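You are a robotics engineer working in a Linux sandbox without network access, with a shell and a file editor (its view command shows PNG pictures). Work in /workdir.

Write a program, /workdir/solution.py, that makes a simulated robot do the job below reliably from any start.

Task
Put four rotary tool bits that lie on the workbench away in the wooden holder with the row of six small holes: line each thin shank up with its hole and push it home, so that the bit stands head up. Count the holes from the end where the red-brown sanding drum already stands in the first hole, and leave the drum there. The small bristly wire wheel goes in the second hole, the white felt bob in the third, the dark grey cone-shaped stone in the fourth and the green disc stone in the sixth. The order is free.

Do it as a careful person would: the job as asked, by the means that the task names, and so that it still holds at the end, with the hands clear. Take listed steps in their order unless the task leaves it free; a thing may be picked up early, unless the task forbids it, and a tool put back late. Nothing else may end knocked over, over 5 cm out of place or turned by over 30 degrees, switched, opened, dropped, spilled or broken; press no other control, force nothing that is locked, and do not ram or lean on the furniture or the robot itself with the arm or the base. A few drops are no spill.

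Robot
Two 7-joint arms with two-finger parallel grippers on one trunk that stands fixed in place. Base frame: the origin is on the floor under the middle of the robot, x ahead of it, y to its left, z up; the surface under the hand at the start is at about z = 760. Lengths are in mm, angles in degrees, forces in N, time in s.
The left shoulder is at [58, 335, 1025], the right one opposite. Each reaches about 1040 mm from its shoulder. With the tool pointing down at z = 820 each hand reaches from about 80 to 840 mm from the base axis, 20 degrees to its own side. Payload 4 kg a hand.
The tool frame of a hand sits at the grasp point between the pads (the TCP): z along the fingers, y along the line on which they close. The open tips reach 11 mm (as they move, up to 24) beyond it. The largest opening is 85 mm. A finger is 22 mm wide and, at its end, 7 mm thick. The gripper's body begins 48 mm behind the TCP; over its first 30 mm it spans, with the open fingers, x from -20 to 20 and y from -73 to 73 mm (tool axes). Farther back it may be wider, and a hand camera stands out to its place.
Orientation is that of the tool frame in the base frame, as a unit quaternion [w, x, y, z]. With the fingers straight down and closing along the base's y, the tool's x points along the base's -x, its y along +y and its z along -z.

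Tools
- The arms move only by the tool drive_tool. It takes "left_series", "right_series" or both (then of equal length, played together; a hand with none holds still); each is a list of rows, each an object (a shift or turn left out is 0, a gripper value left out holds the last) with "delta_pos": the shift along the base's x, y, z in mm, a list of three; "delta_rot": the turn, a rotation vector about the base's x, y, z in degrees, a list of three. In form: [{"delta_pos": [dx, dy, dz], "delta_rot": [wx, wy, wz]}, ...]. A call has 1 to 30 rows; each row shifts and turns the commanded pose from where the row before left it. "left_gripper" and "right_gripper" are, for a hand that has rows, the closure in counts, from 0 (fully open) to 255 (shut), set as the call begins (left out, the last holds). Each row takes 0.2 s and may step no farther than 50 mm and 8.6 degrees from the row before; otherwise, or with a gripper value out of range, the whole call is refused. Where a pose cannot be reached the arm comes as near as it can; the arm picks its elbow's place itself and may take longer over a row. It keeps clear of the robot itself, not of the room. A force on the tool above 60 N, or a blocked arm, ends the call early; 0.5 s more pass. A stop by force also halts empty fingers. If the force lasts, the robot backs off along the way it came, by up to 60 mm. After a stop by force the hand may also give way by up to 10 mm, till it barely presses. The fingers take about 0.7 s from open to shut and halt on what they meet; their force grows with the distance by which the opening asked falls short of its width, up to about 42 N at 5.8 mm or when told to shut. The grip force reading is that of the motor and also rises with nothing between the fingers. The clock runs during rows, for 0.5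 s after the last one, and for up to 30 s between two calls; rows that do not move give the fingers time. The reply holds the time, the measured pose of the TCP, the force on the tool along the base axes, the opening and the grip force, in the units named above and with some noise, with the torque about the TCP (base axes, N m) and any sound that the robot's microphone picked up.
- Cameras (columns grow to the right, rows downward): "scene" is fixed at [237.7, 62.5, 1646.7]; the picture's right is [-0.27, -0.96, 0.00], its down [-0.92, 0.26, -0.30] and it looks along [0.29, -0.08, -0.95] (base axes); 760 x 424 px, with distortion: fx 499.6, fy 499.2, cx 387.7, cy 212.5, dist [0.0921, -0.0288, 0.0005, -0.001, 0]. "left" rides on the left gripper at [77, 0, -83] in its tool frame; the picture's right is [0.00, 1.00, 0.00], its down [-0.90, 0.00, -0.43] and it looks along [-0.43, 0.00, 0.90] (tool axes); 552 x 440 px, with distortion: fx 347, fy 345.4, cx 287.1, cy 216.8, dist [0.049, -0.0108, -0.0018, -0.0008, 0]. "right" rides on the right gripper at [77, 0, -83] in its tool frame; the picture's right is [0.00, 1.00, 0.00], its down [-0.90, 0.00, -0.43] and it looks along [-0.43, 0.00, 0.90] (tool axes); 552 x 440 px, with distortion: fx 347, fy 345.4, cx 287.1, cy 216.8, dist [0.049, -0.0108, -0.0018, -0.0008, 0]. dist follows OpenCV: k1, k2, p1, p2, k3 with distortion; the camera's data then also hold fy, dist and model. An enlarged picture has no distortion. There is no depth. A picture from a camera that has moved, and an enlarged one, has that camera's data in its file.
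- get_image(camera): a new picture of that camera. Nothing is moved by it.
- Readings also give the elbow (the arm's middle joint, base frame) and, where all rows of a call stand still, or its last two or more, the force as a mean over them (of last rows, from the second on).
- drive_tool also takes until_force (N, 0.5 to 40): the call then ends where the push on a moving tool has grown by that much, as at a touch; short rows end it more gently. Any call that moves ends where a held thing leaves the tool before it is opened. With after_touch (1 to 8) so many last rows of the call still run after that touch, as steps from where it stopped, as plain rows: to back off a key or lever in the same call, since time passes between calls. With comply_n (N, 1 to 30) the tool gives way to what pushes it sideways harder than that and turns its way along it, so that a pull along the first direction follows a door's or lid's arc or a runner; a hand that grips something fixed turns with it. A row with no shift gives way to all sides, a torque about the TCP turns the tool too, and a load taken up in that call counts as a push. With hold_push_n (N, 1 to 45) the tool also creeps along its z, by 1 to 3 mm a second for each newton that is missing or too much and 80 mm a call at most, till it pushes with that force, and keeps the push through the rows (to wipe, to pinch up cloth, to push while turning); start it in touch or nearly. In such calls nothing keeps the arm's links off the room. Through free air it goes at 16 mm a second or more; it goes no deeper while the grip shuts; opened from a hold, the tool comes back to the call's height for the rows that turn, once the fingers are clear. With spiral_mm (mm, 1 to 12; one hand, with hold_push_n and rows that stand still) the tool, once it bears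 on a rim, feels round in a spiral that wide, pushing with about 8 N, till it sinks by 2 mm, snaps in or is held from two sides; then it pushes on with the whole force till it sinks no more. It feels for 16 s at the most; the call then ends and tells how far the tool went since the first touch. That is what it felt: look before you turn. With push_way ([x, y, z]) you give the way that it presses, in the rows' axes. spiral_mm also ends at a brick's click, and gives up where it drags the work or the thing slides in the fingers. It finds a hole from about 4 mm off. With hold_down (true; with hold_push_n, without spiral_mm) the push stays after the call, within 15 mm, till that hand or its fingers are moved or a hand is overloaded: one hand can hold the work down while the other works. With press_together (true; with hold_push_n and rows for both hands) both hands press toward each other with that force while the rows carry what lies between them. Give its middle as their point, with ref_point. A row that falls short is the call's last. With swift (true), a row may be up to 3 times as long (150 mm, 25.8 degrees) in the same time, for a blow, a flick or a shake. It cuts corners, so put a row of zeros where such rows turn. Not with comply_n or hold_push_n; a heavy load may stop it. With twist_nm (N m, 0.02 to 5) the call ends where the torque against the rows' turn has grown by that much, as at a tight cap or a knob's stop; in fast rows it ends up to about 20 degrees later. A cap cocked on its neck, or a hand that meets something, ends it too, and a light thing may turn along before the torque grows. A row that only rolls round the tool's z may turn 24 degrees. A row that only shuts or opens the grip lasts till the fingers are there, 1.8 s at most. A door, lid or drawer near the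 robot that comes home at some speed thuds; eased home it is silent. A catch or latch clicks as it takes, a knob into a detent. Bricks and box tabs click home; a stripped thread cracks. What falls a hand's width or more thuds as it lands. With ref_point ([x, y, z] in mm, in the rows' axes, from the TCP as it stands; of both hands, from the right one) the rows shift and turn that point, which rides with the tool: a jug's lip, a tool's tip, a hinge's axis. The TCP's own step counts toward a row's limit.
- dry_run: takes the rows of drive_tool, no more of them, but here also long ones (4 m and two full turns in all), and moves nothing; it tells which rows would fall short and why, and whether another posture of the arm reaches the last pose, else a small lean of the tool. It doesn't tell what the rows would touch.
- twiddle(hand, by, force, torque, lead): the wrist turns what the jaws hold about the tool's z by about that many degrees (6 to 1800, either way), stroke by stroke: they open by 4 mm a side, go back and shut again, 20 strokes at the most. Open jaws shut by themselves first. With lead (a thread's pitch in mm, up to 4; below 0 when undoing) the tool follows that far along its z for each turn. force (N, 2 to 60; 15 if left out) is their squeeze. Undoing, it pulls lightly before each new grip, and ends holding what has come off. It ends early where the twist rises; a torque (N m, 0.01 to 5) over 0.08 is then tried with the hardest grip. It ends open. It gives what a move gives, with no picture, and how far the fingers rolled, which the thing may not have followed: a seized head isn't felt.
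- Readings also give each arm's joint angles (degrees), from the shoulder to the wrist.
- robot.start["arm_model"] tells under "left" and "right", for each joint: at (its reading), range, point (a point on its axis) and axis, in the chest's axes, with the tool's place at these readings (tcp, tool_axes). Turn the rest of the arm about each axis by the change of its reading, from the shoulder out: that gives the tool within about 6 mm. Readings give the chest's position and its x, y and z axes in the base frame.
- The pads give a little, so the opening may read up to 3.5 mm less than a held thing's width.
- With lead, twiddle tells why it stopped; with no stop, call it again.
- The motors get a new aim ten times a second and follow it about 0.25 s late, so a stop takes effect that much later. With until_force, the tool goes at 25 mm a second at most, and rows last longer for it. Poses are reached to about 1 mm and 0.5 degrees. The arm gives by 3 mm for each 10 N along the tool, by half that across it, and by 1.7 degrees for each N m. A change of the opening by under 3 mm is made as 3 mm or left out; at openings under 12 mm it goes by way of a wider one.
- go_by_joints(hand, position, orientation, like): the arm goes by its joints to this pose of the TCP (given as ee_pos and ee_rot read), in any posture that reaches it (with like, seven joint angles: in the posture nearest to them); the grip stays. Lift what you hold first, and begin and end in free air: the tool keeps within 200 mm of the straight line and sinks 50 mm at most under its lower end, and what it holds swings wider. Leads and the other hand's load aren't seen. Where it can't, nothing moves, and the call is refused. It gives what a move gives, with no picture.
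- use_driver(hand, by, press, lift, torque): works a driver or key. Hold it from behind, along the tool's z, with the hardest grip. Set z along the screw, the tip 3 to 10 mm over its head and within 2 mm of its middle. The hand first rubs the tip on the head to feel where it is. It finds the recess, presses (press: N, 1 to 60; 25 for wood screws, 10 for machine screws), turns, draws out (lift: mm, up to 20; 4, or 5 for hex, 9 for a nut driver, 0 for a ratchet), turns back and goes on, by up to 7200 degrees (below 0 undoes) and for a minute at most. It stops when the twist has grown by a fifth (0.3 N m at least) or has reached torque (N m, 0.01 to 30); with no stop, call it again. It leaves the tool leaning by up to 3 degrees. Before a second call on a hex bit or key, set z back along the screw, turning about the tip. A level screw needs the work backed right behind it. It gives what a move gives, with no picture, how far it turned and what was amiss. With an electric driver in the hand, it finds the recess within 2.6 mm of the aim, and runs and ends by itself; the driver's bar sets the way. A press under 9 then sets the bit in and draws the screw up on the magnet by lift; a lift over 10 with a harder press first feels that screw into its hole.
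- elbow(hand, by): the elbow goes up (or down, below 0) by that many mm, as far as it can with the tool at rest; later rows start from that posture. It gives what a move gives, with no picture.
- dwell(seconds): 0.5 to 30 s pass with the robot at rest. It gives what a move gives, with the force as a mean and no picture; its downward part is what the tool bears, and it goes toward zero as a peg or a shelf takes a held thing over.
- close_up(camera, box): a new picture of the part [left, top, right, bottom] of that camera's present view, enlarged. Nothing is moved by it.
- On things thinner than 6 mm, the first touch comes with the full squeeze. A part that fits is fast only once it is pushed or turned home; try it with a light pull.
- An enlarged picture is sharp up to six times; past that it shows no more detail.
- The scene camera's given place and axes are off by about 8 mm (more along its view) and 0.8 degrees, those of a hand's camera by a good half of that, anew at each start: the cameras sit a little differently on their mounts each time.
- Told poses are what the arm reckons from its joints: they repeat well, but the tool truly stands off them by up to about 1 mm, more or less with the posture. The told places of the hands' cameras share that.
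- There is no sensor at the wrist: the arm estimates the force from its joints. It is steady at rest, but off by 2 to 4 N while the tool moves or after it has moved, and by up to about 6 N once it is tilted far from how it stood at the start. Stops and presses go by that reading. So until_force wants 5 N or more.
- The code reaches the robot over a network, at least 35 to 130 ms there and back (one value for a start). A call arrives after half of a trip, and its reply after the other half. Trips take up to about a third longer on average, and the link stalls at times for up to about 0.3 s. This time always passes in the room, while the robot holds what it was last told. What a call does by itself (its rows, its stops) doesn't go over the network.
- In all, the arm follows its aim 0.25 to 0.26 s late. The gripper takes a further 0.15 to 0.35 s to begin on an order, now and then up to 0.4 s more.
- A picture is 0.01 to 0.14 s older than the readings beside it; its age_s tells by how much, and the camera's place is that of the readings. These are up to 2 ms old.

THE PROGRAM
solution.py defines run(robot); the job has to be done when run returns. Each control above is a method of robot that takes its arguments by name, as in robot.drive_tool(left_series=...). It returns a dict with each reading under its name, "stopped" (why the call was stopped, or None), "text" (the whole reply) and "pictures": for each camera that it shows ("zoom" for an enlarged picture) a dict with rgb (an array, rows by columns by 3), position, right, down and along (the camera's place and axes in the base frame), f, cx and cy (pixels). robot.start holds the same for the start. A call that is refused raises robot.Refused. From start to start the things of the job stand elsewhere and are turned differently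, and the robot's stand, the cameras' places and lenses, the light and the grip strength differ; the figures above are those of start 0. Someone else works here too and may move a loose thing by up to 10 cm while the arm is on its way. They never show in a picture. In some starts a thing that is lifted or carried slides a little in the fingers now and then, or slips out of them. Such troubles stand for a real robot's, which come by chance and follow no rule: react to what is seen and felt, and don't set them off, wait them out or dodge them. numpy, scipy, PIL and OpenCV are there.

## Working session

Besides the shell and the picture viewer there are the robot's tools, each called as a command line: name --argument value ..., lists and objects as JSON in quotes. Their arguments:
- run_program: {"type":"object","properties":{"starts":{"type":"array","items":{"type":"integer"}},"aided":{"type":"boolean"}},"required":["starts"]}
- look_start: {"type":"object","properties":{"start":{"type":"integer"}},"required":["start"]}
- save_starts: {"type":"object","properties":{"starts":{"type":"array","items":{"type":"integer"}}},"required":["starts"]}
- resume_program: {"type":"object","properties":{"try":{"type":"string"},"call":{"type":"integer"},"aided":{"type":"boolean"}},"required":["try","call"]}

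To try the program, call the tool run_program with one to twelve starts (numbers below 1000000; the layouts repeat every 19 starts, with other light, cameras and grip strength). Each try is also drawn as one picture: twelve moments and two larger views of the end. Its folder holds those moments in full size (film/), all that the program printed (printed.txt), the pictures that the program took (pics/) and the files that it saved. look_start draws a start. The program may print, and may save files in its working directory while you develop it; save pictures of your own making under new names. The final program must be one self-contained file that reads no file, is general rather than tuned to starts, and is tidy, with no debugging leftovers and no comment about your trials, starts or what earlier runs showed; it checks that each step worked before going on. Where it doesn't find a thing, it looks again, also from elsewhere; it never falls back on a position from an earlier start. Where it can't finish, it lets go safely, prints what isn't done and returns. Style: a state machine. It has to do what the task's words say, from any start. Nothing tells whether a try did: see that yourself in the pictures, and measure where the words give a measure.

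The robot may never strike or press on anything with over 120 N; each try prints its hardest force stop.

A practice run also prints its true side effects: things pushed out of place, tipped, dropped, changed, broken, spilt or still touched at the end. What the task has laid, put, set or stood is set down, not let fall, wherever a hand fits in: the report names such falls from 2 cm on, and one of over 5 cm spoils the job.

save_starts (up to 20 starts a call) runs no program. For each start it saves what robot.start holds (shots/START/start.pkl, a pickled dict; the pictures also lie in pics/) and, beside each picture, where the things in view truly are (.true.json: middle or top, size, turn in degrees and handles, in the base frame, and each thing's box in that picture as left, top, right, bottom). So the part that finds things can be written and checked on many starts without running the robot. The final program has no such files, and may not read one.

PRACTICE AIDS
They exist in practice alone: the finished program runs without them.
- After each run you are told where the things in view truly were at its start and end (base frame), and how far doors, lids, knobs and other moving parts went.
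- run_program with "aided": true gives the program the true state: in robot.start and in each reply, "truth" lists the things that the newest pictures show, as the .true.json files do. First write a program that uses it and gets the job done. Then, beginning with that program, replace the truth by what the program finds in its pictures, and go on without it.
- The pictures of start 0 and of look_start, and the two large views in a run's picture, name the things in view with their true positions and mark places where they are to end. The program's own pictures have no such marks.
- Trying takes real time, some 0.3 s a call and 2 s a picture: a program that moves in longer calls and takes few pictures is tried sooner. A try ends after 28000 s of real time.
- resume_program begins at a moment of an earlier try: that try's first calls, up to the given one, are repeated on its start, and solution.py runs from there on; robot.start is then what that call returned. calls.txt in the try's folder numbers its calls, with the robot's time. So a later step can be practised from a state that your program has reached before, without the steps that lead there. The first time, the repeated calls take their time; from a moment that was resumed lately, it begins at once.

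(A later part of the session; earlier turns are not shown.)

```bash
cd /workdir && ls -la . src dev && cat dev/build.sh && cat src/1_base.py src/2_view.py
```

```text
.:
total 40
drwxr-xr-x  9 agent agent 4096 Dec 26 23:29 .
drwxr-xr-x 22 root  root  4096 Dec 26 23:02 ..
drwxr-xr-x  3 agent agent 4096 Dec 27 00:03 dev
drwxr-xr-x  2 agent agent 4096 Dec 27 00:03 my
drwxr-xr-x  2 agent agent 4096 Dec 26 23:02 pics
drwxr-xr-x 21 agent agent 4096 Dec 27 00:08 runs
drwxr-xr-x 41 agent agent 4096 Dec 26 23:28 shots
-rw-r--r--  1 agent agent 1483 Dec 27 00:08 solution.py
drwxr-xr-x  2 agent agent 4096 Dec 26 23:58 src
drwxr-xr-x  3 agent agent 4096 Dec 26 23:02 start0

dev:
total 132
drwxr-xr-x 3 agent agent  4096 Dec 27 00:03 .
drwxr-xr-x 9 agent agent  4096 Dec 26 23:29 ..
drwxr-xr-x 2 agent agent  4096 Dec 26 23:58 __pycache__
-rwxr-xr-x 1 agent agent    56 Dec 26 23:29 build.sh
-rw-r--r-- 1 agent agent  1229 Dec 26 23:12 kin.py
-rw-r--r-- 1 agent agent  2751 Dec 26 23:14 lib.py
-rw-r--r-- 1 agent agent   465 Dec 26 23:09 mont.py
-rw-r--r-- 1 agent agent   814 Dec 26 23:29 offl.py
-rw-r--r-- 1 agent agent  1325 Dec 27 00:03 shk.py
-rw-r--r-- 1 agent agent 60252 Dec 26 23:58 sol.py
-rw-r--r-- 1 agent agent   655 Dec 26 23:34 t1.py
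-rw-r--r-- 1 agent agent   859 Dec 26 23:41 t2.py
-rw-r--r-- 1 agent agent   494 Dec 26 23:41 t3.py
-rw-r--r-- 1 agent agent  1709 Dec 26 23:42 t4.py
-rw-r--r-- 1 agent agent   542 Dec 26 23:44 t5.py
-rw-r--r-- 1 agent agent   732 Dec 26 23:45 t6.py
-rw-r--r-- 1 agent agent  1265 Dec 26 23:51 t7.py
-rw-r--r-- 1 agent agent  1022 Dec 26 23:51 t8.py
-rw-r--r-- 1 agent agent  2314 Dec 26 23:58 wrap.py

src:
total 80
drwxr-xr-x 2 agent agent  4096 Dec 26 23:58 .
drwxr-xr-x 9 agent agent  4096 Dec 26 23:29 ..
-rw-r--r-- 1 agent agent  3136 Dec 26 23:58 1_base.py
-rw-r--r-- 1 agent agent  7569 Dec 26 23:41 2_view.py
-rw-r--r-- 1 agent agent 11981 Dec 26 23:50 3_bits.py
-rw-r--r-- 1 agent agent 12762 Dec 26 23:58 5_arm.py
-rw-r--r-- 1 agent agent  4244 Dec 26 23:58 6_room.py
-rw-r--r-- 1 agent agent  5364 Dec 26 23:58 7_plan.py
-rw-r--r-- 1 agent agent  7547 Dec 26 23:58 8_eyes.py
-rw-r--r-- 1 agent agent  7649 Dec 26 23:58 9_job.py
#!/bin/bash
cd /workdir; cat src/[0-9]*.py > dev/sol.py
"""Put four rotary tool bits away in their wooden holder.

The hand cameras find the holder and are calibrated on its holes.  Each bit is then taken by
its head, turned upright and held over its hole, where the other hand looks at shank and hole
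from two sides.  The bit is lined up, pushed home, let go and looked at again.

Lengths are in mm, angles in degrees, forces in N; places are in the base frame.
"""
from collections import Counter
from dataclasses import dataclass
from functools import lru_cache
from itertools import islice, permutations

import cv2
import numpy as np
from scipy import ndimage, optimize
from scipy.spatial.transform import Rotation

UP = np.array([0.0, 0.0, 1.0])
BENCH_Z = 760.0

HOLDER_SIZE = np.array([210.0, 50.0, 22.0])
HOLE_COUNT = 6
HOLE_PITCH = 32.0
HOLE_DEPTH = 17.0
SHANK_RADIUS = 1.6

FINGERTIP = 24.0
PAD_HALF_WIDTH = 11.0
FULL_OPENING = 85.0

BENCH_GAP = 1.0     # under the fingertips as they take a lying bit
HOVER = 9.0         # of a shank's tip over its hole while it is lined up
LIFT = 80.0         # from where a bit is taken or left to where the hand moves on
TRAVEL_Z = BENCH_Z + 125.0


# ---------------------------------------------------------------------------- geometry

def unit(vector):
    return vector / np.linalg.norm(vector, axis=-1, keepdims=True)


def bearing(degrees):
    """The level unit vector at this angle from the base's x."""
    angle = np.radians(degrees)
    return np.stack([np.cos(angle), np.sin(angle), np.zeros_like(angle)], axis=-1)


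def azimuth(vector):
    return float(np.degrees(np.arctan2(vector[1], vector[0])))


def wrapped(angle):
    return (angle + 180.0) % 360.0 - 180.0


def angle_between(first, second):
    return float(np.degrees(np.arccos(np.clip(unit(first) @ unit(second), -1.0, 1.0))))


def turn(rotation_vector):
    return Rotation.from_rotvec(rotation_vector, degrees=True).as_matrix()


def turn_between(start, end):
    """The rotation vector that takes one set of axes to another."""
    return Rotation.from_matrix(end @ start.T).as_rotvec(degrees=True)


def axes_about(z):
    """Some set of axes with this z."""
    x = unit(np.cross(np.eye(3)[np.argmin(np.abs(z))], z))
    return np.column_stack([x, np.cross(z, x), z])


def attitude(heading, pitch):
    """Tool axes with level jaws: at pitch 0 the fingers point along the heading with the camera
    on top, at 90 they point down, and beyond that back against the heading."""
    cos, sin = np.cos(np.radians(pitch)), np.sin(np.radians(pitch))
    z = cos * bearing(heading) - sin * UP
    x = sin * bearing(heading) + cos * UP
    return np.column_stack([x, np.cross(z, x), z])


def heading_and_pitch(axes):
    """The inverse of attitude()."""
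    return np.degrees(np.arctan2([axes[0, 1], -axes[2, 2]], [-axes[1, 1], axes[2, 0]]))


@dataclass
class Pose:
    position: np.ndarray
    axes: np.ndarray

    def to_base(self, points):
        return self.position + points @ self.axes.T

    def to_local(self, points):
        return (points - self.position) @ self.axes

    def shifted(self, shift):
        return Pose(self.position + shift, self.axes)


# ---------------------------------------------------------------------------- pictures

class View:
    """A picture without distortion, and the camera that took it."""

    def __init__(self, picture, mount_error):
        told = np.column_stack([picture["right"], picture["down"], picture["along"]])
        self.told = Pose(np.array(picture["position"], float), told)
        self.camera = corrected(self.told, mount_error)
        self.focal = float(picture["f"])
        self.middle = np.array([picture["cx"], picture["cy"]], float)
        self.rgb = np.asarray(picture["rgb"], np.float32)
        self.log = np.log(cv2.GaussianBlur(self.rgb, (0, 0), 0.8) + 8.0)

    def project(self, points):
        local = self.camera.to_local(points)
        return self.middle + self.focal * local[..., :2] / np.maximum(local[..., 2:], 1.0)

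    def ray(self, pixel):
        local = np.append((np.asarray(pixel) - self.middle) / self.focal, 1.0)
        return unit(self.camera.axes @ local)

    def on_level(self, pixel, height):
        ray = self.ray(pixel)
        return self.camera.position + ray * (height - self.camera.position[2]) / ray[2]

    def scale(self, point):
        """Pixels to the mm at this point."""
        return self.focal / self.camera.to_local(point)[2]

    def shows(self, points, border=3.0):
        pixels = self.project(points)
        size = np.array(self.rgb.shape[1::-1])
        return np.all((pixels >= border) & (pixels <= size - 1 - border), axis=-1)

    def sample(self, image, points):
        """An image of this view's size, read off where the points appear."""
        pixels = self.project(points).astype(np.float32)
        flat = pixels.reshape(-1, 2)
        padded = np.pad(flat, ((0, -len(flat) % 1024), (0, 0))).reshape(-1, 1024, 2)
        values = cv2.remap(image, padded, None, cv2.INTER_LINEAR, borderMode=cv2.BORDER_REPLICATE)
        values = values.reshape((-1,) + image.shape[2:])[:len(flat)]
        return values.reshape(pixels.shape[:-1] + image.shape[2:])


def corrected(camera, mount_error):
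    """The camera's pose with its mount's error (shift, then turn, in its own axes) applied."""
    return Pose(camera.to_base(mount_error[:3]), camera.axes @ turn(mount_error[3:]))


def level_grid(centre, reach, step):
    ticks = np.arange(-reach, reach + step / 2, step)
    x, y = np.meshgrid(ticks, ticks, indexing="ij")
    return centre + np.stack([x, y, np.zeros_like(x)], axis=-1)


def dark_spots(view, centre, reach):
    """The middles of hole-sized dark spots on the level of `centre`, within `reach` of it."""
    step = max(0.25, reach / 400.0)
    grid = level_grid(centre, reach + 6.0, step)
    red = view.sample(view.log[..., 0].copy(), grid)
    smooth = cv2.GaussianBlur(red, (0, 0), 0.8 / step)
    offsets = np.round(bearing(np.arange(0, 360, 30))[:, :2] * 5.0 / step).astype(int)
    around = np.min([np.roll(smooth, offset, (0, 1)) for offset in offsets], axis=0)
    contrast = around - smooth
    peaks = (contrast == ndimage.maximum_filter(contrast, int(8 / step))) & (contrast > 0.15)
    edge = int(6.0 / step)
    inner = np.zeros_like(peaks)
    inner[edge:-edge, edge:-edge] = True
    spots = []
    for i, j in np.argwhere(peaks & inner & view.shows(grid, 4.0 * view.scale(centre))):
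        window = np.s_[i - edge + 1:i + edge, j - edge + 1:j + edge]
        darkness = (around[i, j] - red[window]) / contrast[i, j]
        weight = np.clip((darkness - 0.25) / 0.3, 0.0, 1.0)
        weight *= np.linalg.norm(grid[window] - grid[i, j], axis=-1) < 4.2
        if 7.0 < weight.sum() * step ** 2 < 40.0:
            spots.append(np.tensordot(weight, grid[window], 2) / weight.sum())
    return np.array(spots).reshape(-1, 3)


# ---------------------------------------------------------------------------- the holder

@dataclass
class Holder:
    first_hole: np.ndarray
    direction: float

    @property
    def holes(self):
        steps = HOLE_PITCH * np.arange(HOLE_COUNT)[:, None]
        return self.first_hole + steps * bearing(self.direction)

    @property
    def middle(self):
        return self.holes.mean(axis=0)

    @property
    def bench_z(self):
        return self.first_hole[2] - HOLDER_SIZE[2]


def fit_holder(indices, spots):
    """The holder whose holes of these indices lie nearest to the spots."""
    steps = HOLE_PITCH * np.asarray(indices, float)
    direction = azimuth((steps - steps.mean()) @ (spots - spots.mean(axis=0)))
    return Holder(spots.mean(axis=0) - steps.mean() * bearing(direction), direction)


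def hole_rows(view, centre, reach, empty):
    """Each row of dark spots that is spaced like the holes with these indices."""
    spots = dark_spots(view, centre, reach)
    parts = (np.array(empty) - empty[0]) / (empty[-1] - empty[0])
    for first, last in permutations(spots, 2):
        if abs(np.linalg.norm(last - first) / (HOLE_PITCH * (empty[-1] - empty[0])) - 1.0) < 0.1:
            distances = np.linalg.norm((first + np.outer(parts, last - first))[:, None] - spots, axis=-1)
            if distances.min(axis=1).max() < 2.0:
                yield spots[distances.argmin(axis=1)]


def find_holder(view, centre, reach, heads):
    """The holder as a row of dark spots that ends in the standing heads; None if not seen.

    `heads` maps the index of each filled hole to the height of its head over the holder.
    """
    empty = [index for index in range(HOLE_COUNT) if index not in heads]
    best, best_score = None, 0.25
    for row in hole_rows(view, centre, reach, empty):
        holder = fit_holder(empty, row)
        marks = [head_contrast(view, holder, index, height) for index, height in heads.items()]
        if marks[0] > 0.25 and np.mean(marks) > best_score:
            best, best_score = holder, np.mean(marks)
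    return best


def head_contrast(view, holder, index, height):
    """How much the place of a standing head differs in colour from the holder's wood."""
    head = holder.holes[index] + height * UP + 4.5 * bearing(np.arange(0, 360, 20))
    if not view.shows(head).all():
        return 0.0
    sideways = bearing(holder.direction + 90.0)
    wood = np.concatenate([holder.holes + 14.0 * sideways, holder.holes - 14.0 * sideways])
    difference = view.sample(view.log, head) - np.median(view.sample(view.log, wood), axis=0)
    return float(np.minimum(np.abs(difference).max(axis=-1), 1.0).mean())


def calibrate(sightings, holder):
    """Fit the holder and each camera's mount error to sightings of the holes.

    A sighting is (side, view, hole index, pixel).  Returns the holder, the errors by side and
    the largest miss in mm.
    """
    sides = sorted({sighting[0] for sighting in sightings})

    def unpack(values):
        errors = dict(zip(sides, values[4:].reshape(-1, 6)))
        return Holder(values[:3], values[3]), errors

    def misses(values):
        fitted, errors = unpack(values)
        holes, result = fitted.holes, []
        for side, view, index, pixel in sightings:
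            local = corrected(view.told, errors[side]).to_local(holes[index])
            result.append(local[:2] - (pixel - view.middle) / view.focal * local[2])
        return np.ravel(result)

    def residuals(values):
        prior = values[4:].reshape(-1, 6) / [3.0, 3.0, 7.0, 0.4, 0.4, 0.4]
        return np.concatenate([misses(values) / 0.4, prior.ravel()])

    start = np.concatenate([holder.first_hole, [holder.direction], np.zeros(6 * len(sides))])
    values = optimize.least_squares(residuals, start).x
    return *unpack(values), float(np.abs(misses(values)).max())
```

```bash
cd /workdir && cat src/3_bits.py
```

```text
# ---------------------------------------------------------------------------- the bits

@dataclass(frozen=True)
class Kind:
    name: str
    hole: int
    reach: float      # from the shank's tip to the widest part of the head
    profile: tuple    # the head's outline as (height over its widest part, radius)
    slope: float      # of the axis when the bit lies on its side
    colour: tuple     # the head's brightness and greenness against the wood, and its share of brass

    @property
    def radius(self):
        return max(radius for _, radius in self.profile)

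    @property
    def lying_height(self):
        """Of the head over the bench."""
        slope = np.radians(self.slope)
        return max(radius * np.cos(slope) - height * np.sin(slope) for height, radius in self.profile)

    @property
    def seated_height(self):
        """Of the head over the holder."""
        return self.reach - HOLE_DEPTH


DRUM = Kind("sanding drum", 0, 36.0, ((-7.0, 6.5), (7.0, 6.5)), 0.0, ())
KINDS = (
    Kind("wire wheel", 1, 37.5, ((-3.0, 4.0), (-1.0, 9.5), (1.0, 9.5), (1.5, 4.0)), 12.0, (-0.6, 0.0, 0.17)),
    Kind("felt bob", 2, 35.5, ((-4.5, 6.5), (4.5, 6.5)), 0.0, (0.25, 0.0, 0.0)),
    Kind("cone stone", 3, 42.0, ((-1.5, 8.0), (1.5, 8.0), (8.5, 3.5)), 9.0, (-0.8, 0.0, 0.0)),
    Kind("disc stone", 5, 36.0, ((-2.0, 9.75), (2.0, 9.75)), 14.0, (-0.45, 0.08, 0.0)),
)


@dataclass
class Bit:
    kind: Kind
    head: np.ndarray
    axis: np.ndarray    # from the tip to the head

    @property
    def tip(self):
        return self.head - self.kind.reach * self.axis

    @property
    def elevation(self):
        return 90.0 - angle_between(self.axis, UP)

    @property
    def pose(self):
        return Pose(self.head, axes_about(self.axis))

    def at_rest(self, bench_z):
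        """The bit as it truly rests, if it was seen nearly standing, lying or on its head."""
        height, level = self.head[2] - bench_z, self.head * [1.0, 1.0, 0.0] + bench_z * UP
        if abs(self.elevation) > 60.0 and abs(height - self.kind.reach) < 4.0:
            return Bit(self.kind, level + self.kind.reach * UP, UP)
        if abs(self.elevation) > 60.0 and height < self.kind.profile[-1][0] + 5.0:
            return Bit(self.kind, level + self.kind.profile[-1][0] * UP, -UP)
        if abs(self.elevation - self.kind.slope) < 14.0 and abs(height - self.kind.lying_height) < 4.0:
            return lying(self.kind, level, azimuth(self.axis))
        return self

    def outline(self, profile):
        """Points on the rings of a profile about the bit's axis."""
        ring = bearing(np.arange(0.0, 360.0, 15.0))
        return self.pose.to_base(np.concatenate([radius * ring + height * UP for height, radius in profile]))

    def seen_from(self, pose):
        return Bit(self.kind, pose.to_local(self.head), self.axis @ pose.axes)

    def carried_by(self, pose):
        return Bit(self.kind, pose.to_base(self.head), pose.axes @ self.axis)


def lying(kind, spot, direction):
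    return Bit(kind, spot + kind.lying_height * UP, attitude(direction, -kind.slope)[:, 2])


def seated(kind, holder):
    return Bit(kind, holder.holes[kind.hole] + kind.seated_height * UP, UP)


class Colours:
    """A picture's colours, measured against those of the wood in it."""

    def __init__(self, view):
        self.view = view
        red, green, blue = np.moveaxis(view.log, -1, 0)
        tints = np.stack([(red + green + blue) / 3, red - blue, green - 0.54 * red - 0.46 * blue], axis=-1)
        wooden = np.abs(tints[..., 1] - np.percentile(tints[..., 1], 70)) < 0.1
        self.tints = tints - np.median(tints[wooden], axis=0)
        self.grey = np.clip((-self.tints[..., 1] - 0.13) / 0.12, 0.0, 1.0)
        self.brass = np.clip((self.tints[..., 1] - 0.15) / 0.1, 0.0, 1.0)

    def unlike_wood(self, scale):
        """Grey things and bristles, with the gaps and the brass among these filled in."""
        gap = round_mask(0.7 * scale)
        streaks = cv2.morphologyEx(self.tints[..., 0].copy(), cv2.MORPH_BLACKHAT, gap)
        bristles = np.clip((streaks - 0.08) / 0.08, 0.0, 1.0)
        hub = np.minimum(self.brass, cv2.dilate(self.grey, round_mask(4.5 * scale)))
        return cv2.morphologyEx(np.max([self.grey, bristles, hub], axis=0), cv2.MORPH_CLOSE, gap)

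    def blobs(self, centre, reach):
        """Where grey things of a head's size appear on the level of `centre`, the plainest first."""
        grid = level_grid(centre, reach, 2.0)
        shown = self.view.shows(grid)
        grey = self.view.sample(self.unlike_wood(self.view.scale(centre)), grid) * shown
        around = round_mask(11.0) - np.pad(round_mask(8.0), 3)
        contrast = (cv2.filter2D(grey, -1, round_mask(3.0) / round_mask(3.0).sum())
                    - cv2.filter2D(grey, -1, around / around.sum()))
        peaks = (contrast == ndimage.maximum_filter(contrast, 11)) & (contrast > 0.35) & shown
        return grid[peaks][np.argsort(-contrast[peaks])]

    def kind_at(self, place):
        """The kind whose head has the colour of the grey thing here, or None."""
        pixel, scale = self.view.project(place), self.view.scale(place)
        rows, columns = np.indices(self.grey.shape)
        near = np.hypot(columns - pixel[0], rows - pixel[1]) < 8.0 * scale
        grey = near & (self.grey > 0.5)
        if grey.sum() < 0.15 * near.sum():
            return None
        brightness, _, greenness = np.median(self.tints[grey], axis=0)
        colour = np.array([brightness, greenness, min(self.brass[near].mean(), 0.17)])
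        misfits = [np.linalg.norm((colour - kind.colour) / [0.3, 0.025, 0.06]) for kind in KINDS]
        return KINDS[np.argmin(misfits)] if min(misfits) < 2.5 else None


def round_mask(radius):
    ticks = np.arange(-round(radius), round(radius) + 1)
    return (np.hypot(*np.meshgrid(ticks, ticks)) <= radius + 0.3).astype(np.uint8)


@dataclass
class Match:
    score: float        # how much of the picture the outline explains
    sharpness: float    # how plainly the head stands out, up to 1
    shank: float        # the share of the shank that is seen
    ray: np.ndarray     # from the camera to the head


class Matcher:
    """Lays the outline of a bit over a picture, within `slack` mm of a place."""

    DETAIL = 2.0    # pixels to the mm
    BORDER = 6

    def __init__(self, colours, place, slack):
        self.view, self.place = colours.view, place
        self.zoom = self.DETAIL / self.view.scale(place)
        self.slack = int(self.DETAIL * slack)
        self.half = self.slack + int(self.DETAIL * 70.0)
        corner = self.half - self.zoom * self.view.project(place)
        grey = cv2.GaussianBlur(colours.unlike_wood(self.view.scale(place)), (0, 0), 0.4 / self.zoom)
        self.grey = cv2.warpAffine(grey, np.column_stack([self.zoom * np.eye(2), corner]), (2 * self.half + 1,) * 2)

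    def match(self, kind, axis):
        bit, middle = Bit(kind, self.place, axis), self.view.project(self.place)
        parts = [self.zoom * (self.view.project(bit.outline(profile)) - middle)
                 for profile in (kind.profile, ((0.0, SHANK_RADIUS), (-kind.reach, SHANK_RADIUS)))]
        low = np.floor(np.vstack(parts).min(axis=0)).astype(int) - self.BORDER
        high = np.ceil(np.vstack(parts).max(axis=0)).astype(int) + self.BORDER
        head, shank = (filled(part - low, high - low) for part in parts)
        whole = np.maximum(head, shank)
        border = cv2.dilate(whole, round_mask(self.BORDER - 1)) - whole
        first, last = self.half + low - self.slack, self.half + high + self.slack
        window = self.grey[first[1]:last[1], first[0]:last[0]]
        _, best, _, (x, y) = cv2.minMaxLoc(cv2.matchTemplate(window, 2 * whole - border, cv2.TM_CCORR))
        covered = window[y:y + head.shape[0], x:x + head.shape[1]]
        return Match(score=best - 0.7 * head.sum() - 0.3 * whole.sum(),
                     sharpness=np.average(covered, weights=head) - np.average(covered, weights=border),
                     shank=np.average(covered, weights=whole - head + 1e-6),
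                     ray=self.view.ray(middle + (np.array([x, y]) - self.slack) / self.zoom))


def filled(points, size):
    canvas = np.zeros(size[::-1], np.uint8)
    cv2.fillConvexPoly(canvas, cv2.convexHull(np.round(16 * points).astype(np.int32)), 255, cv2.LINE_AA, 4)
    return canvas.astype(np.float32) / 255


def crossing(views, rays, guess):
    """The point nearest to the rays; along a lone ray, the one nearest to the guess."""
    matrix, vector = 1e-4 * np.eye(3), 1e-4 * guess
    for view, ray in zip(views, rays):
        across = np.eye(3) - np.outer(ray, ray)
        matrix, vector = matrix + across, vector + across @ view.camera.position
    return np.linalg.solve(matrix, vector)


def fit_bit(kind, pictures, guess, slack):
    """The bit that best explains these pictures' colours, and its match in each."""
    heights = np.linspace(-1.0, 1.0, 250)[:, None]
    axes = np.sqrt(1 - heights ** 2) * bearing(137.508 * np.arange(len(heights))) + heights * UP
    bit = Bit(kind, guess, UP)
    for step in np.radians([4.0, 2.0, 1.0, 0.5]):
        matchers = [Matcher(colours, bit.head, slack) for colours in pictures]
        axis, matches = max(((axis, [matcher.match(kind, axis) for matcher in matchers]) for axis in axes),
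                            key=lambda trial: sum(match.score for match in trial[1]))
        head = crossing([colours.view for colours in pictures], [match.ray for match in matches], bit.head)
        bit, slack = Bit(kind, head, axis), 4.0
        axes = unit(level_grid(UP, 3 * step, step).reshape(-1, 3)) @ bit.pose.axes.T
    return bit, matches


def is_convincing(bit, matches):
    """A bare shank mirrors the wood unless it lies, so only then does it have to be seen."""
    shank_seen = abs(bit.elevation) > 35.0 or max(match.shank for match in matches) > 0.35
    return shank_seen and min(match.sharpness for match in matches) > 0.55


# ---------------------------------------------------------------------------- shank and hole

def shank_plane(view, bit, stretch):
    """The normal of the plane through the camera and the shank, which is sought near that of `bit`
    over this stretch below the head; and how plainly both its edges are seen, up to 1."""
    step, reach, swing = 0.1, 9.0, 0.45
    across = unit(np.cross(bit.axis, bit.head - view.camera.position))
    depths = np.arange(*stretch, 0.25)
    offsets = np.arange(-reach - SHANK_RADIUS, reach + SHANK_RADIUS + step / 2, step)
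    width = round(2 * SHANK_RADIUS / step)

    def point(depth, offset):
        return bit.head - depth[..., None] * bit.axis + offset[..., None] * across

    def evidence(slope):
        strip = view.sample(view.log, point(depths[:, None], offsets + slope * depths[:, None]))
        change = ndimage.gaussian_filter(strip, (6.0, 1.0, 0.0), order=(0, 1, 0)) / step
        edges = np.linalg.norm(change, axis=-1)
        edges = edges / (edges + 0.25)
        return np.sqrt(edges[:, :-width] * edges[:, width:]).mean(axis=0)

    slopes = np.arange(-swing, swing, 0.01)
    table = ndimage.gaussian_filter(np.array([evidence(slope) for slope in slopes]), 0.7)
    row, column = np.unravel_index(table.argmax(), table.shape)
    peak = np.maximum(table - 0.9 * table.max(), 0.0)
    labels, _ = ndimage.label(peak)
    row, column = ndimage.center_of_mass(peak, labels, labels[row, column])
    ends = np.array(stretch)
    line = point(ends, column * step - reach + (row * 0.01 - swing) * ends) - view.camera.position
    return unit(np.cross(*line)), float(table.max())


def bit_over_hole(bit, hole, normals, misses):
    """The bit whose axis lies in two planes that pass the hole at these distances."""
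    axis = unit(np.cross(*normals))
    axis *= np.sign(axis @ bit.axis)
    through = hole + np.linalg.solve(np.vstack([*normals, UP]), [*misses, 0.0])
    return Bit(bit.kind, through + axis * ((bit.head - through) @ axis), axis)
```

```bash
cd /workdir && cat src/5_arm.py src/6_room.py
```

```text
# ---------------------------------------------------------------------------- the arms

class Setback(Exception):
    """A step did not work; the job goes on from a safe state."""


class Link:
    """The robot, with its latest readings."""

    def __init__(self, robot):
        self.robot = robot
        self.readings = dict(robot.start)

    def call(self, control, **arguments):
        try:
            reply = getattr(self.robot, control)(**arguments)
        except self.robot.Refused as refusal:
            raise Setback(f"{control} was refused: {refusal}") from refusal
        self.readings.update(reply)
        return reply


class Kinematics:
    """An arm's joints, for judging poses and choosing postures."""

    def __init__(self, start, side):
        model = start["arm_model"][side]
        chest = Pose(np.array(start["chest position"]), np.array(start["chest axes"]).T)
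        self.zero = np.array(model["at"])
        self.limits = np.array(model["range"])
        self.points = chest.to_base(np.array(model["point"]))
        self.axes = unit(np.array(model["axis"]) @ chest.axes.T)
        self.tool = Pose(chest.to_base(np.array(model["tcp"])), chest.axes @ np.array(model["tool_axes"]).T)
        self.shoulder, elbow, wrist = self.points[[1, 3, 5]]
        self.upper_arm = np.linalg.norm(elbow - self.shoulder)
        self.forearm = np.linalg.norm(wrist - elbow)
        self.hand = np.linalg.norm(self.tool.position - wrist)

    def forward(self, angles):
        """The tool's pose, and a point on each joint's axis with that axis."""
        link, points, axes = Pose(np.zeros(3), np.eye(3)), [], []
        for point, axis, change in zip(self.points, self.axes, angles - self.zero):
            points.append(link.to_base(point))
            axes.append(link.axes @ axis)
            turned = link.axes @ turn(axis * change)
            link = Pose(points[-1] - turned @ point, turned)
        return Pose(link.to_base(self.tool.position), link.axes @ self.tool.axes), np.array(points), np.array(axes)

    def wrist(self, pose):
        return pose.position - self.hand * pose.axes[:, 2]

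    def ease(self, pose):
        """By how many degrees elbow and wrist stay off their limits, with the elbow up."""
        span = self.wrist(pose) - self.shoulder
        distance = np.linalg.norm(span)
        along = (distance ** 2 + self.upper_arm ** 2 - self.forearm ** 2) / (2 * distance)
        if abs(along) >= self.upper_arm:
            return -90.0
        upwards = unit(UP - unit(span) * unit(span)[2])
        upper_arm = along * unit(span) + np.sqrt(self.upper_arm ** 2 - along ** 2) * upwards
        forearm = span - upper_arm
        elbow_bend, wrist_bend = angle_between(upper_arm, forearm), angle_between(forearm, pose.axes[:, 2])
        roll = abs(azimuth(forearm @ pose.axes)) - 2 * max(0.0, 40.0 - wrist_bend)
        return min(elbow_bend - 20.0, *(self.limits[[3, 5, 6], 1] - [elbow_bend, wrist_bend, roll]))

    def posture(self, pose):
        """Joint angles for the pose with the elbow up and the wrist not flipped, or None."""
        best, best_room = None, 0.0
        for wrist_bend in (60.0, -30.0):
            for roll in (-110.0, 0.0, 110.0):
                swing = azimuth(self.wrist(pose) - self.shoulder) * self.axes[0, 2]
                angles = self.solve(pose, np.array([swing, 40.0, 0.0, 85.0, 0.0, wrist_bend, roll]))
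                if angles is not None and abs(angles[4]) < 110.0:
                    room = np.minimum(angles - self.limits[:, 0], self.limits[:, 1] - angles).min()
                    if room > best_room:
                        best, best_room = angles, room
        return best

    def solve(self, pose, angles):
        for _ in range(50):
            tool, points, axes = self.forward(angles)
            error = np.concatenate([(pose.position - tool.position) / self.hand,
                                    np.radians(turn_between(tool.axes, pose.axes))])
            if np.linalg.norm(error) < 3e-3:
                return angles
            jacobian = np.vstack([np.cross(axes, tool.position - points).T / self.hand, axes.T])
            step = np.degrees(jacobian.T @ np.linalg.solve(jacobian @ jacobian.T + 1e-3 * np.eye(6), error))
            angles = np.clip(angles + step * min(1.0, 20.0 / np.abs(step).max()), *self.limits.T)
        return None


class Arm:
    """One arm with its gripper and its camera."""

    ROW_LIMIT = 30
    ROW_TURN = 8.0
    MAX_ZOOM = 6.0
    CAMERA_TILT = 25.5

    def __init__(self, link, side):
        self.link, self.side = link, side
        self.outward = 1.0 if side == "left" else -1.0
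        self.aside = np.array([0.0, 120.0 * self.outward, 60.0])
        self.parking = Pose(np.array([430.0, 430.0 * self.outward, 1010.0]), attitude(-20.0 * self.outward, 75.0))
        self.kinematics = Kinematics(link.robot.start, side)
        self.aim, self.counts = self.pose, None
        self.mount_error = np.zeros(6)
        self.plain = link.robot.start["pictures"][side]
        camera = View(self.plain, self.mount_error).told
        self.mount = Pose(self.pose.to_local(camera.position), self.pose.axes.T @ camera.axes)

    def reading(self, name):
        return self.link.readings[f"{self.side}_{name}"]

    @property
    def pose(self):
        axes = Rotation.from_quat(np.roll(self.reading("ee_rot"), -1)).as_matrix()
        return Pose(np.array(self.reading("ee_pos"), float), axes)

    @property
    def opening(self):
        return self.reading("finger_gap")

    def is_at(self, pose, shift=4.0, angle=2.0):
        return (np.linalg.norm(self.pose.position - pose.position) < shift
                and np.linalg.norm(turn_between(self.pose.axes, pose.axes)) < angle)

    def rows(self, path):
        return [{"delta_pos": (end.position - start.position).tolist(),
                 "delta_rot": turn_between(start.axes, end.axes).tolist()}
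                for start, end in zip([self.aim] + path, path)]

    def drive(self, path, **options):
        """Follow the poses, one to a row.  Returns False if the arm was stopped on the way."""
        for first in range(0, len(path), self.ROW_LIMIT):
            part = path[first:first + self.ROW_LIMIT]
            reply = self.link.call("drive_tool", **{f"{self.side}_series": self.rows(part)}, **options)
            if reply["stopped"] or not self.is_at(part[-1], 8.0, 4.0):
                self.aim = self.pose
                return False
            self.aim = part[-1]
        return True

    def line(self, goal, step):
        shift, rotation = goal.position - self.aim.position, turn_between(self.aim.axes, goal.axes)
        count = int(max(np.linalg.norm(shift) / step, np.linalg.norm(rotation) / self.ROW_TURN)) + 1
        return [Pose(self.aim.position + shift * part, turn(rotation * part) @ self.aim.axes)
                for part in np.arange(1, count + 1) / count]

    def move(self, goal, step=25.0):
        """Go straight to the goal through free air and come to rest."""
        if not self.drive(self.line(goal, step) + [goal]):
            raise Setback(f"the {self.side} arm did not get to its goal")

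    def feel(self, goal, force, step=2.0):
        """Go slowly towards the goal.  Returns True if something was touched on the way."""
        return not self.drive(self.line(goal, step), until_force=force)

    def arc(self, goal, long_way):
        """A path on which the tool changes its heading only while it points well down."""
        heading, pitch = heading_and_pitch(self.aim.axes)
        new_heading, new_pitch = heading_and_pitch(goal.axes)
        change = wrapped(new_heading - heading)
        new_heading = heading + change - long_way * np.copysign(360.0, change)
        corners = [(heading, pitch), (new_heading, new_pitch)]
        if abs(new_heading - heading) > 70.0:
            corners[1:1] = [(heading, np.clip(pitch, 70.0, 100.0)), (new_heading, np.clip(new_pitch, 70.0, 100.0))]
        corners = np.array(corners)
        progress = np.append(0.0, np.cumsum(np.linalg.norm(np.diff(corners, axis=0), axis=1) + 1e-3))
        first_rest = turn_between(attitude(heading, pitch), self.aim.axes)
        last_rest = turn_between(attitude(new_heading, new_pitch), goal.axes)
        shift = goal.position - self.aim.position
        angle = progress[-1] + np.linalg.norm(first_rest) + np.linalg.norm(last_rest)
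        count = int(max(np.linalg.norm(shift) / 40.0, angle / self.ROW_TURN)) + 1
        path = []
        for part in np.arange(1, count + 1) / count:
            axes = attitude(*(np.interp(part * progress[-1], progress, column) for column in corners.T))
            rest = first_rest * (1 - part) + last_rest * part
            path.append(Pose(self.aim.position + shift * part, turn(rest) @ axes))
        return path + [goal]

    def can_follow(self, path):
        thinned = path[::-1][::len(path) // self.ROW_LIMIT + 1][::-1]
        reply = self.link.call("dry_run", **{f"{self.side}_series": self.rows(thinned)})
        return "fall short" not in reply["text"]

    def travel(self, goal, floor=TRAVEL_Z):
        """Go to the goal with the TCP no lower than `floor` between the two ends."""
        over_goal = goal.shifted(UP * max(0.0, floor - goal.position[2]))
        self.rise_to(floor)
        path = next(filter(self.can_follow, (self.arc(over_goal, long_way) for long_way in (False, True))), None)
        if path is None or not self.drive(path):
            self.swing(goal.shifted(UP * max(0.0, floor + 70.0 - goal.position[2])), floor + 70.0)
        if not self.is_at(goal):
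            self.move(goal)

    def park(self):
        if not self.is_at(self.parking):
            self.travel(self.parking)

    def rise_to(self, height):
        if self.aim.position[2] < height - 2.0:
            self.drive(self.line(self.aim.shifted(UP * (height - self.aim.position[2])), 25.0))

    def swing(self, goal, floor):
        """Go to the goal by the joints, into a posture that leaves them room."""
        self.rise_to(floor)
        arguments = {"hand": self.side, "position": goal.position.tolist(),
                     "orientation": np.roll(Rotation.from_matrix(goal.axes).as_quat(), 1).tolist()}
        posture = self.kinematics.posture(goal)
        if posture is not None:
            arguments["like"] = posture.tolist()
        self.link.call("go_by_joints", **arguments)
        self.aim = goal if self.is_at(goal) else self.pose
        if self.aim is not goal:
            raise Setback(f"the {self.side} arm did not get to its goal")

    def set_opening(self, width):
        counts = int(round(255 * (1 - np.clip(width / FULL_OPENING, 0.0, 1.0))))
        if counts != self.counts:
            self.drive([self.aim], **{f"{self.side}_gripper": counts})
            self.counts = counts

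    def vantage(self, target, heading, pitch, distance, slant=0.0):
        """The pose from which the camera sees the target `slant` degrees below the picture's middle."""
        axes = attitude(heading, pitch)
        camera = corrected(self.mount, self.mount_error)
        sight = np.array([0.0, np.sin(np.radians(slant)), np.cos(np.radians(slant))])
        return Pose(target - axes @ camera.to_base(distance * sight), axes)

    def look(self, target=None, span=None):
        """A new picture: the whole view, or enlarged to `span` mm around the target."""
        size = np.array(self.plain["rgb"].shape[1::-1], float)
        middle, half = size / 2, size / 2
        if target is not None:
            local = corrected(self.mount, self.mount_error).to_local(self.pose.to_local(target))
            scale = self.plain["f"] / max(local[2], 30.0)
            half = size / 2 * np.clip(span * scale / size[1], 1 / self.MAX_ZOOM, 1.0)
            middle = np.clip([self.plain["cx"], self.plain["cy"]] + scale * local[:2], half, size - half)
        box = [int(round(edge)) for edge in np.concatenate([middle - half, middle + half])]
        reply = self.link.call("close_up", camera=self.side, box=box)
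        return View(reply["pictures"]["zoom"], self.mount_error)


    def vantages(self, target, sights, depression, distance):
        """Poses within easy reach from which the camera looks down at the target by this angle,
        along one of the azimuths `sights`.  Each comes with its azimuth and its ease."""
        for sight in sights:
            for slant in (-15.0, 0.0, 11.0):
                for heading, pitch in ((sight, depression), (sight + 180.0, 180.0 - depression)):
                    pose = self.vantage(target, heading, pitch - self.CAMERA_TILT - slant, distance, slant)
                    ease = self.kinematics.ease(pose)
                    if ease > 6.0:
                        yield sight, ease, pose


# ---------------------------------------------------------------------------- room to move

@dataclass
class Solid:
    """A box about its pose whose upright sides are swollen by a radius; so also a cylinder."""
    pose: Pose
    half: np.ndarray
    radius: float = 0.0

    def distance(self, points):
        beyond = np.maximum(np.abs(self.pose.to_local(points)) - self.half, 0.0)
        sideways = np.maximum(np.hypot(beyond[..., 0], beyond[..., 1]) - self.radius, 0.0)
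        return np.hypot(sideways, beyond[..., 2])


def hand_boxes(opening):
    """The hand as boxes in the tool frame, each as its low and its high corner."""
    inner, tip = opening / 2, np.interp(opening, [30.0, 85.0], [FINGERTIP, 11.0])
    finger = np.array([[(-PAD_HALF_WIDTH, inner, tip - 38), (PAD_HALF_WIDTH, inner + 7, tip)],
                       [(-PAD_HALF_WIDTH, inner, tip - 38), (PAD_HALF_WIDTH, inner + 13, tip - 4)],
                       [(-17, inner, -48), (17, min(inner + 35, 73), tip - 36)]])
    body = np.array([[(-20, -73, -100), (20, 73, -48)],
                     [(-38, -38, -165), (38, 38, -78)],
                     [(-57, -20, -120), (0, 20, -78)],
                     [(0, -23, -112), (99, 23, -75)],
                     [(0, -45, -165), (80, 45, -140)],
                     [(-46, -46, -355), (46, 46, -165)]])
    return np.concatenate([finger, np.sort(finger * [1, -1, 1], axis=1), body])


@lru_cache(maxsize=None)
def hand_points(opening):
    """Points all over the hand's boxes, close together on the small ones."""
    points = []
    for low, high in hand_boxes(opening):
        steps = np.stack(np.meshgrid(*[np.linspace(0.0, 1.0, 5)] * 3), axis=-1).reshape(-1, 3)
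        points.append(low + (high - low) * steps[np.any(steps % 1.0 == 0.0, axis=1)])
    return np.concatenate(points)


def hand_solids(pose, opening):
    return [Solid(Pose(pose.to_base((low + high) / 2), pose.axes), (high - low) / 2)
            for low, high in hand_boxes(opening)]


def distance_to(solids, points):
    return min((solid.distance(points).min() for solid in solids), default=np.inf)


def clearance(pose, opening, solids):
    return distance_to(solids, pose.to_base(hand_points(round(opening))))


def bit_solids(bit):
    low, high = bit.kind.profile[0][0], bit.kind.profile[-1][0]
    return [Solid(bit.pose.shifted(bit.axis * (start + end) / 2), UP * (end - start) / 2, radius)
            for start, end, radius in ((low, high, bit.kind.radius), (-bit.kind.reach, low, SHANK_RADIUS))]


def is_hidden(points, eye, solids, reach=130.0):
    """Whether a solid within `reach` of each point lies between it and the eye."""
    steps = np.arange(2.0, min(reach, np.linalg.norm(eye - points, axis=1).min() - 30.0), 2.0)[:, None]
    rays = points[:, None] + steps * unit(eye - points)[:, None]
    return np.any([solid.distance(rays).min(axis=1) < SHANK_RADIUS for solid in solids], axis=0)


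def open_stretch(bit, eye, solids):
    """From how far to how far below the head the eye sees the shank's lower end."""
    depths = np.arange(0.0, bit.kind.reach - 2.0)
    hidden = is_hidden(bit.head - depths[:, None] * bit.axis, eye, solids + bit_solids(bit)[:1])
    return depths[hidden].max(), depths[-1]


class Bench:
    """What is known of the things on the workbench."""

    def __init__(self):
        self.height = BENCH_Z
        self.holder = None
        self.filled = [DRUM]
        self.loose = {}

    @property
    def heads(self):
        return {kind.hole: kind.seated_height for kind in self.filled}

    def solids(self, but=None):
        """The holder and the bits."""
        solids = []
        bits = [bit for kind, bit in self.loose.items() if kind is not but]
        if self.holder is not None:
            middle = self.holder.middle - UP * HOLDER_SIZE[2] / 2
            solids.append(Solid(Pose(middle, turn(UP * self.holder.direction)), HOLDER_SIZE / 2))
            bits += [seated(kind, self.holder) for kind in self.filled]
        return solids + [solid for bit in bits for solid in bit_solids(bit)]

    def headroom(self, pose, opening):
        """How far the hand's lowest part is over the bench."""
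        return pose.to_base(hand_points(round(opening)))[:, 2].min() - self.height
```

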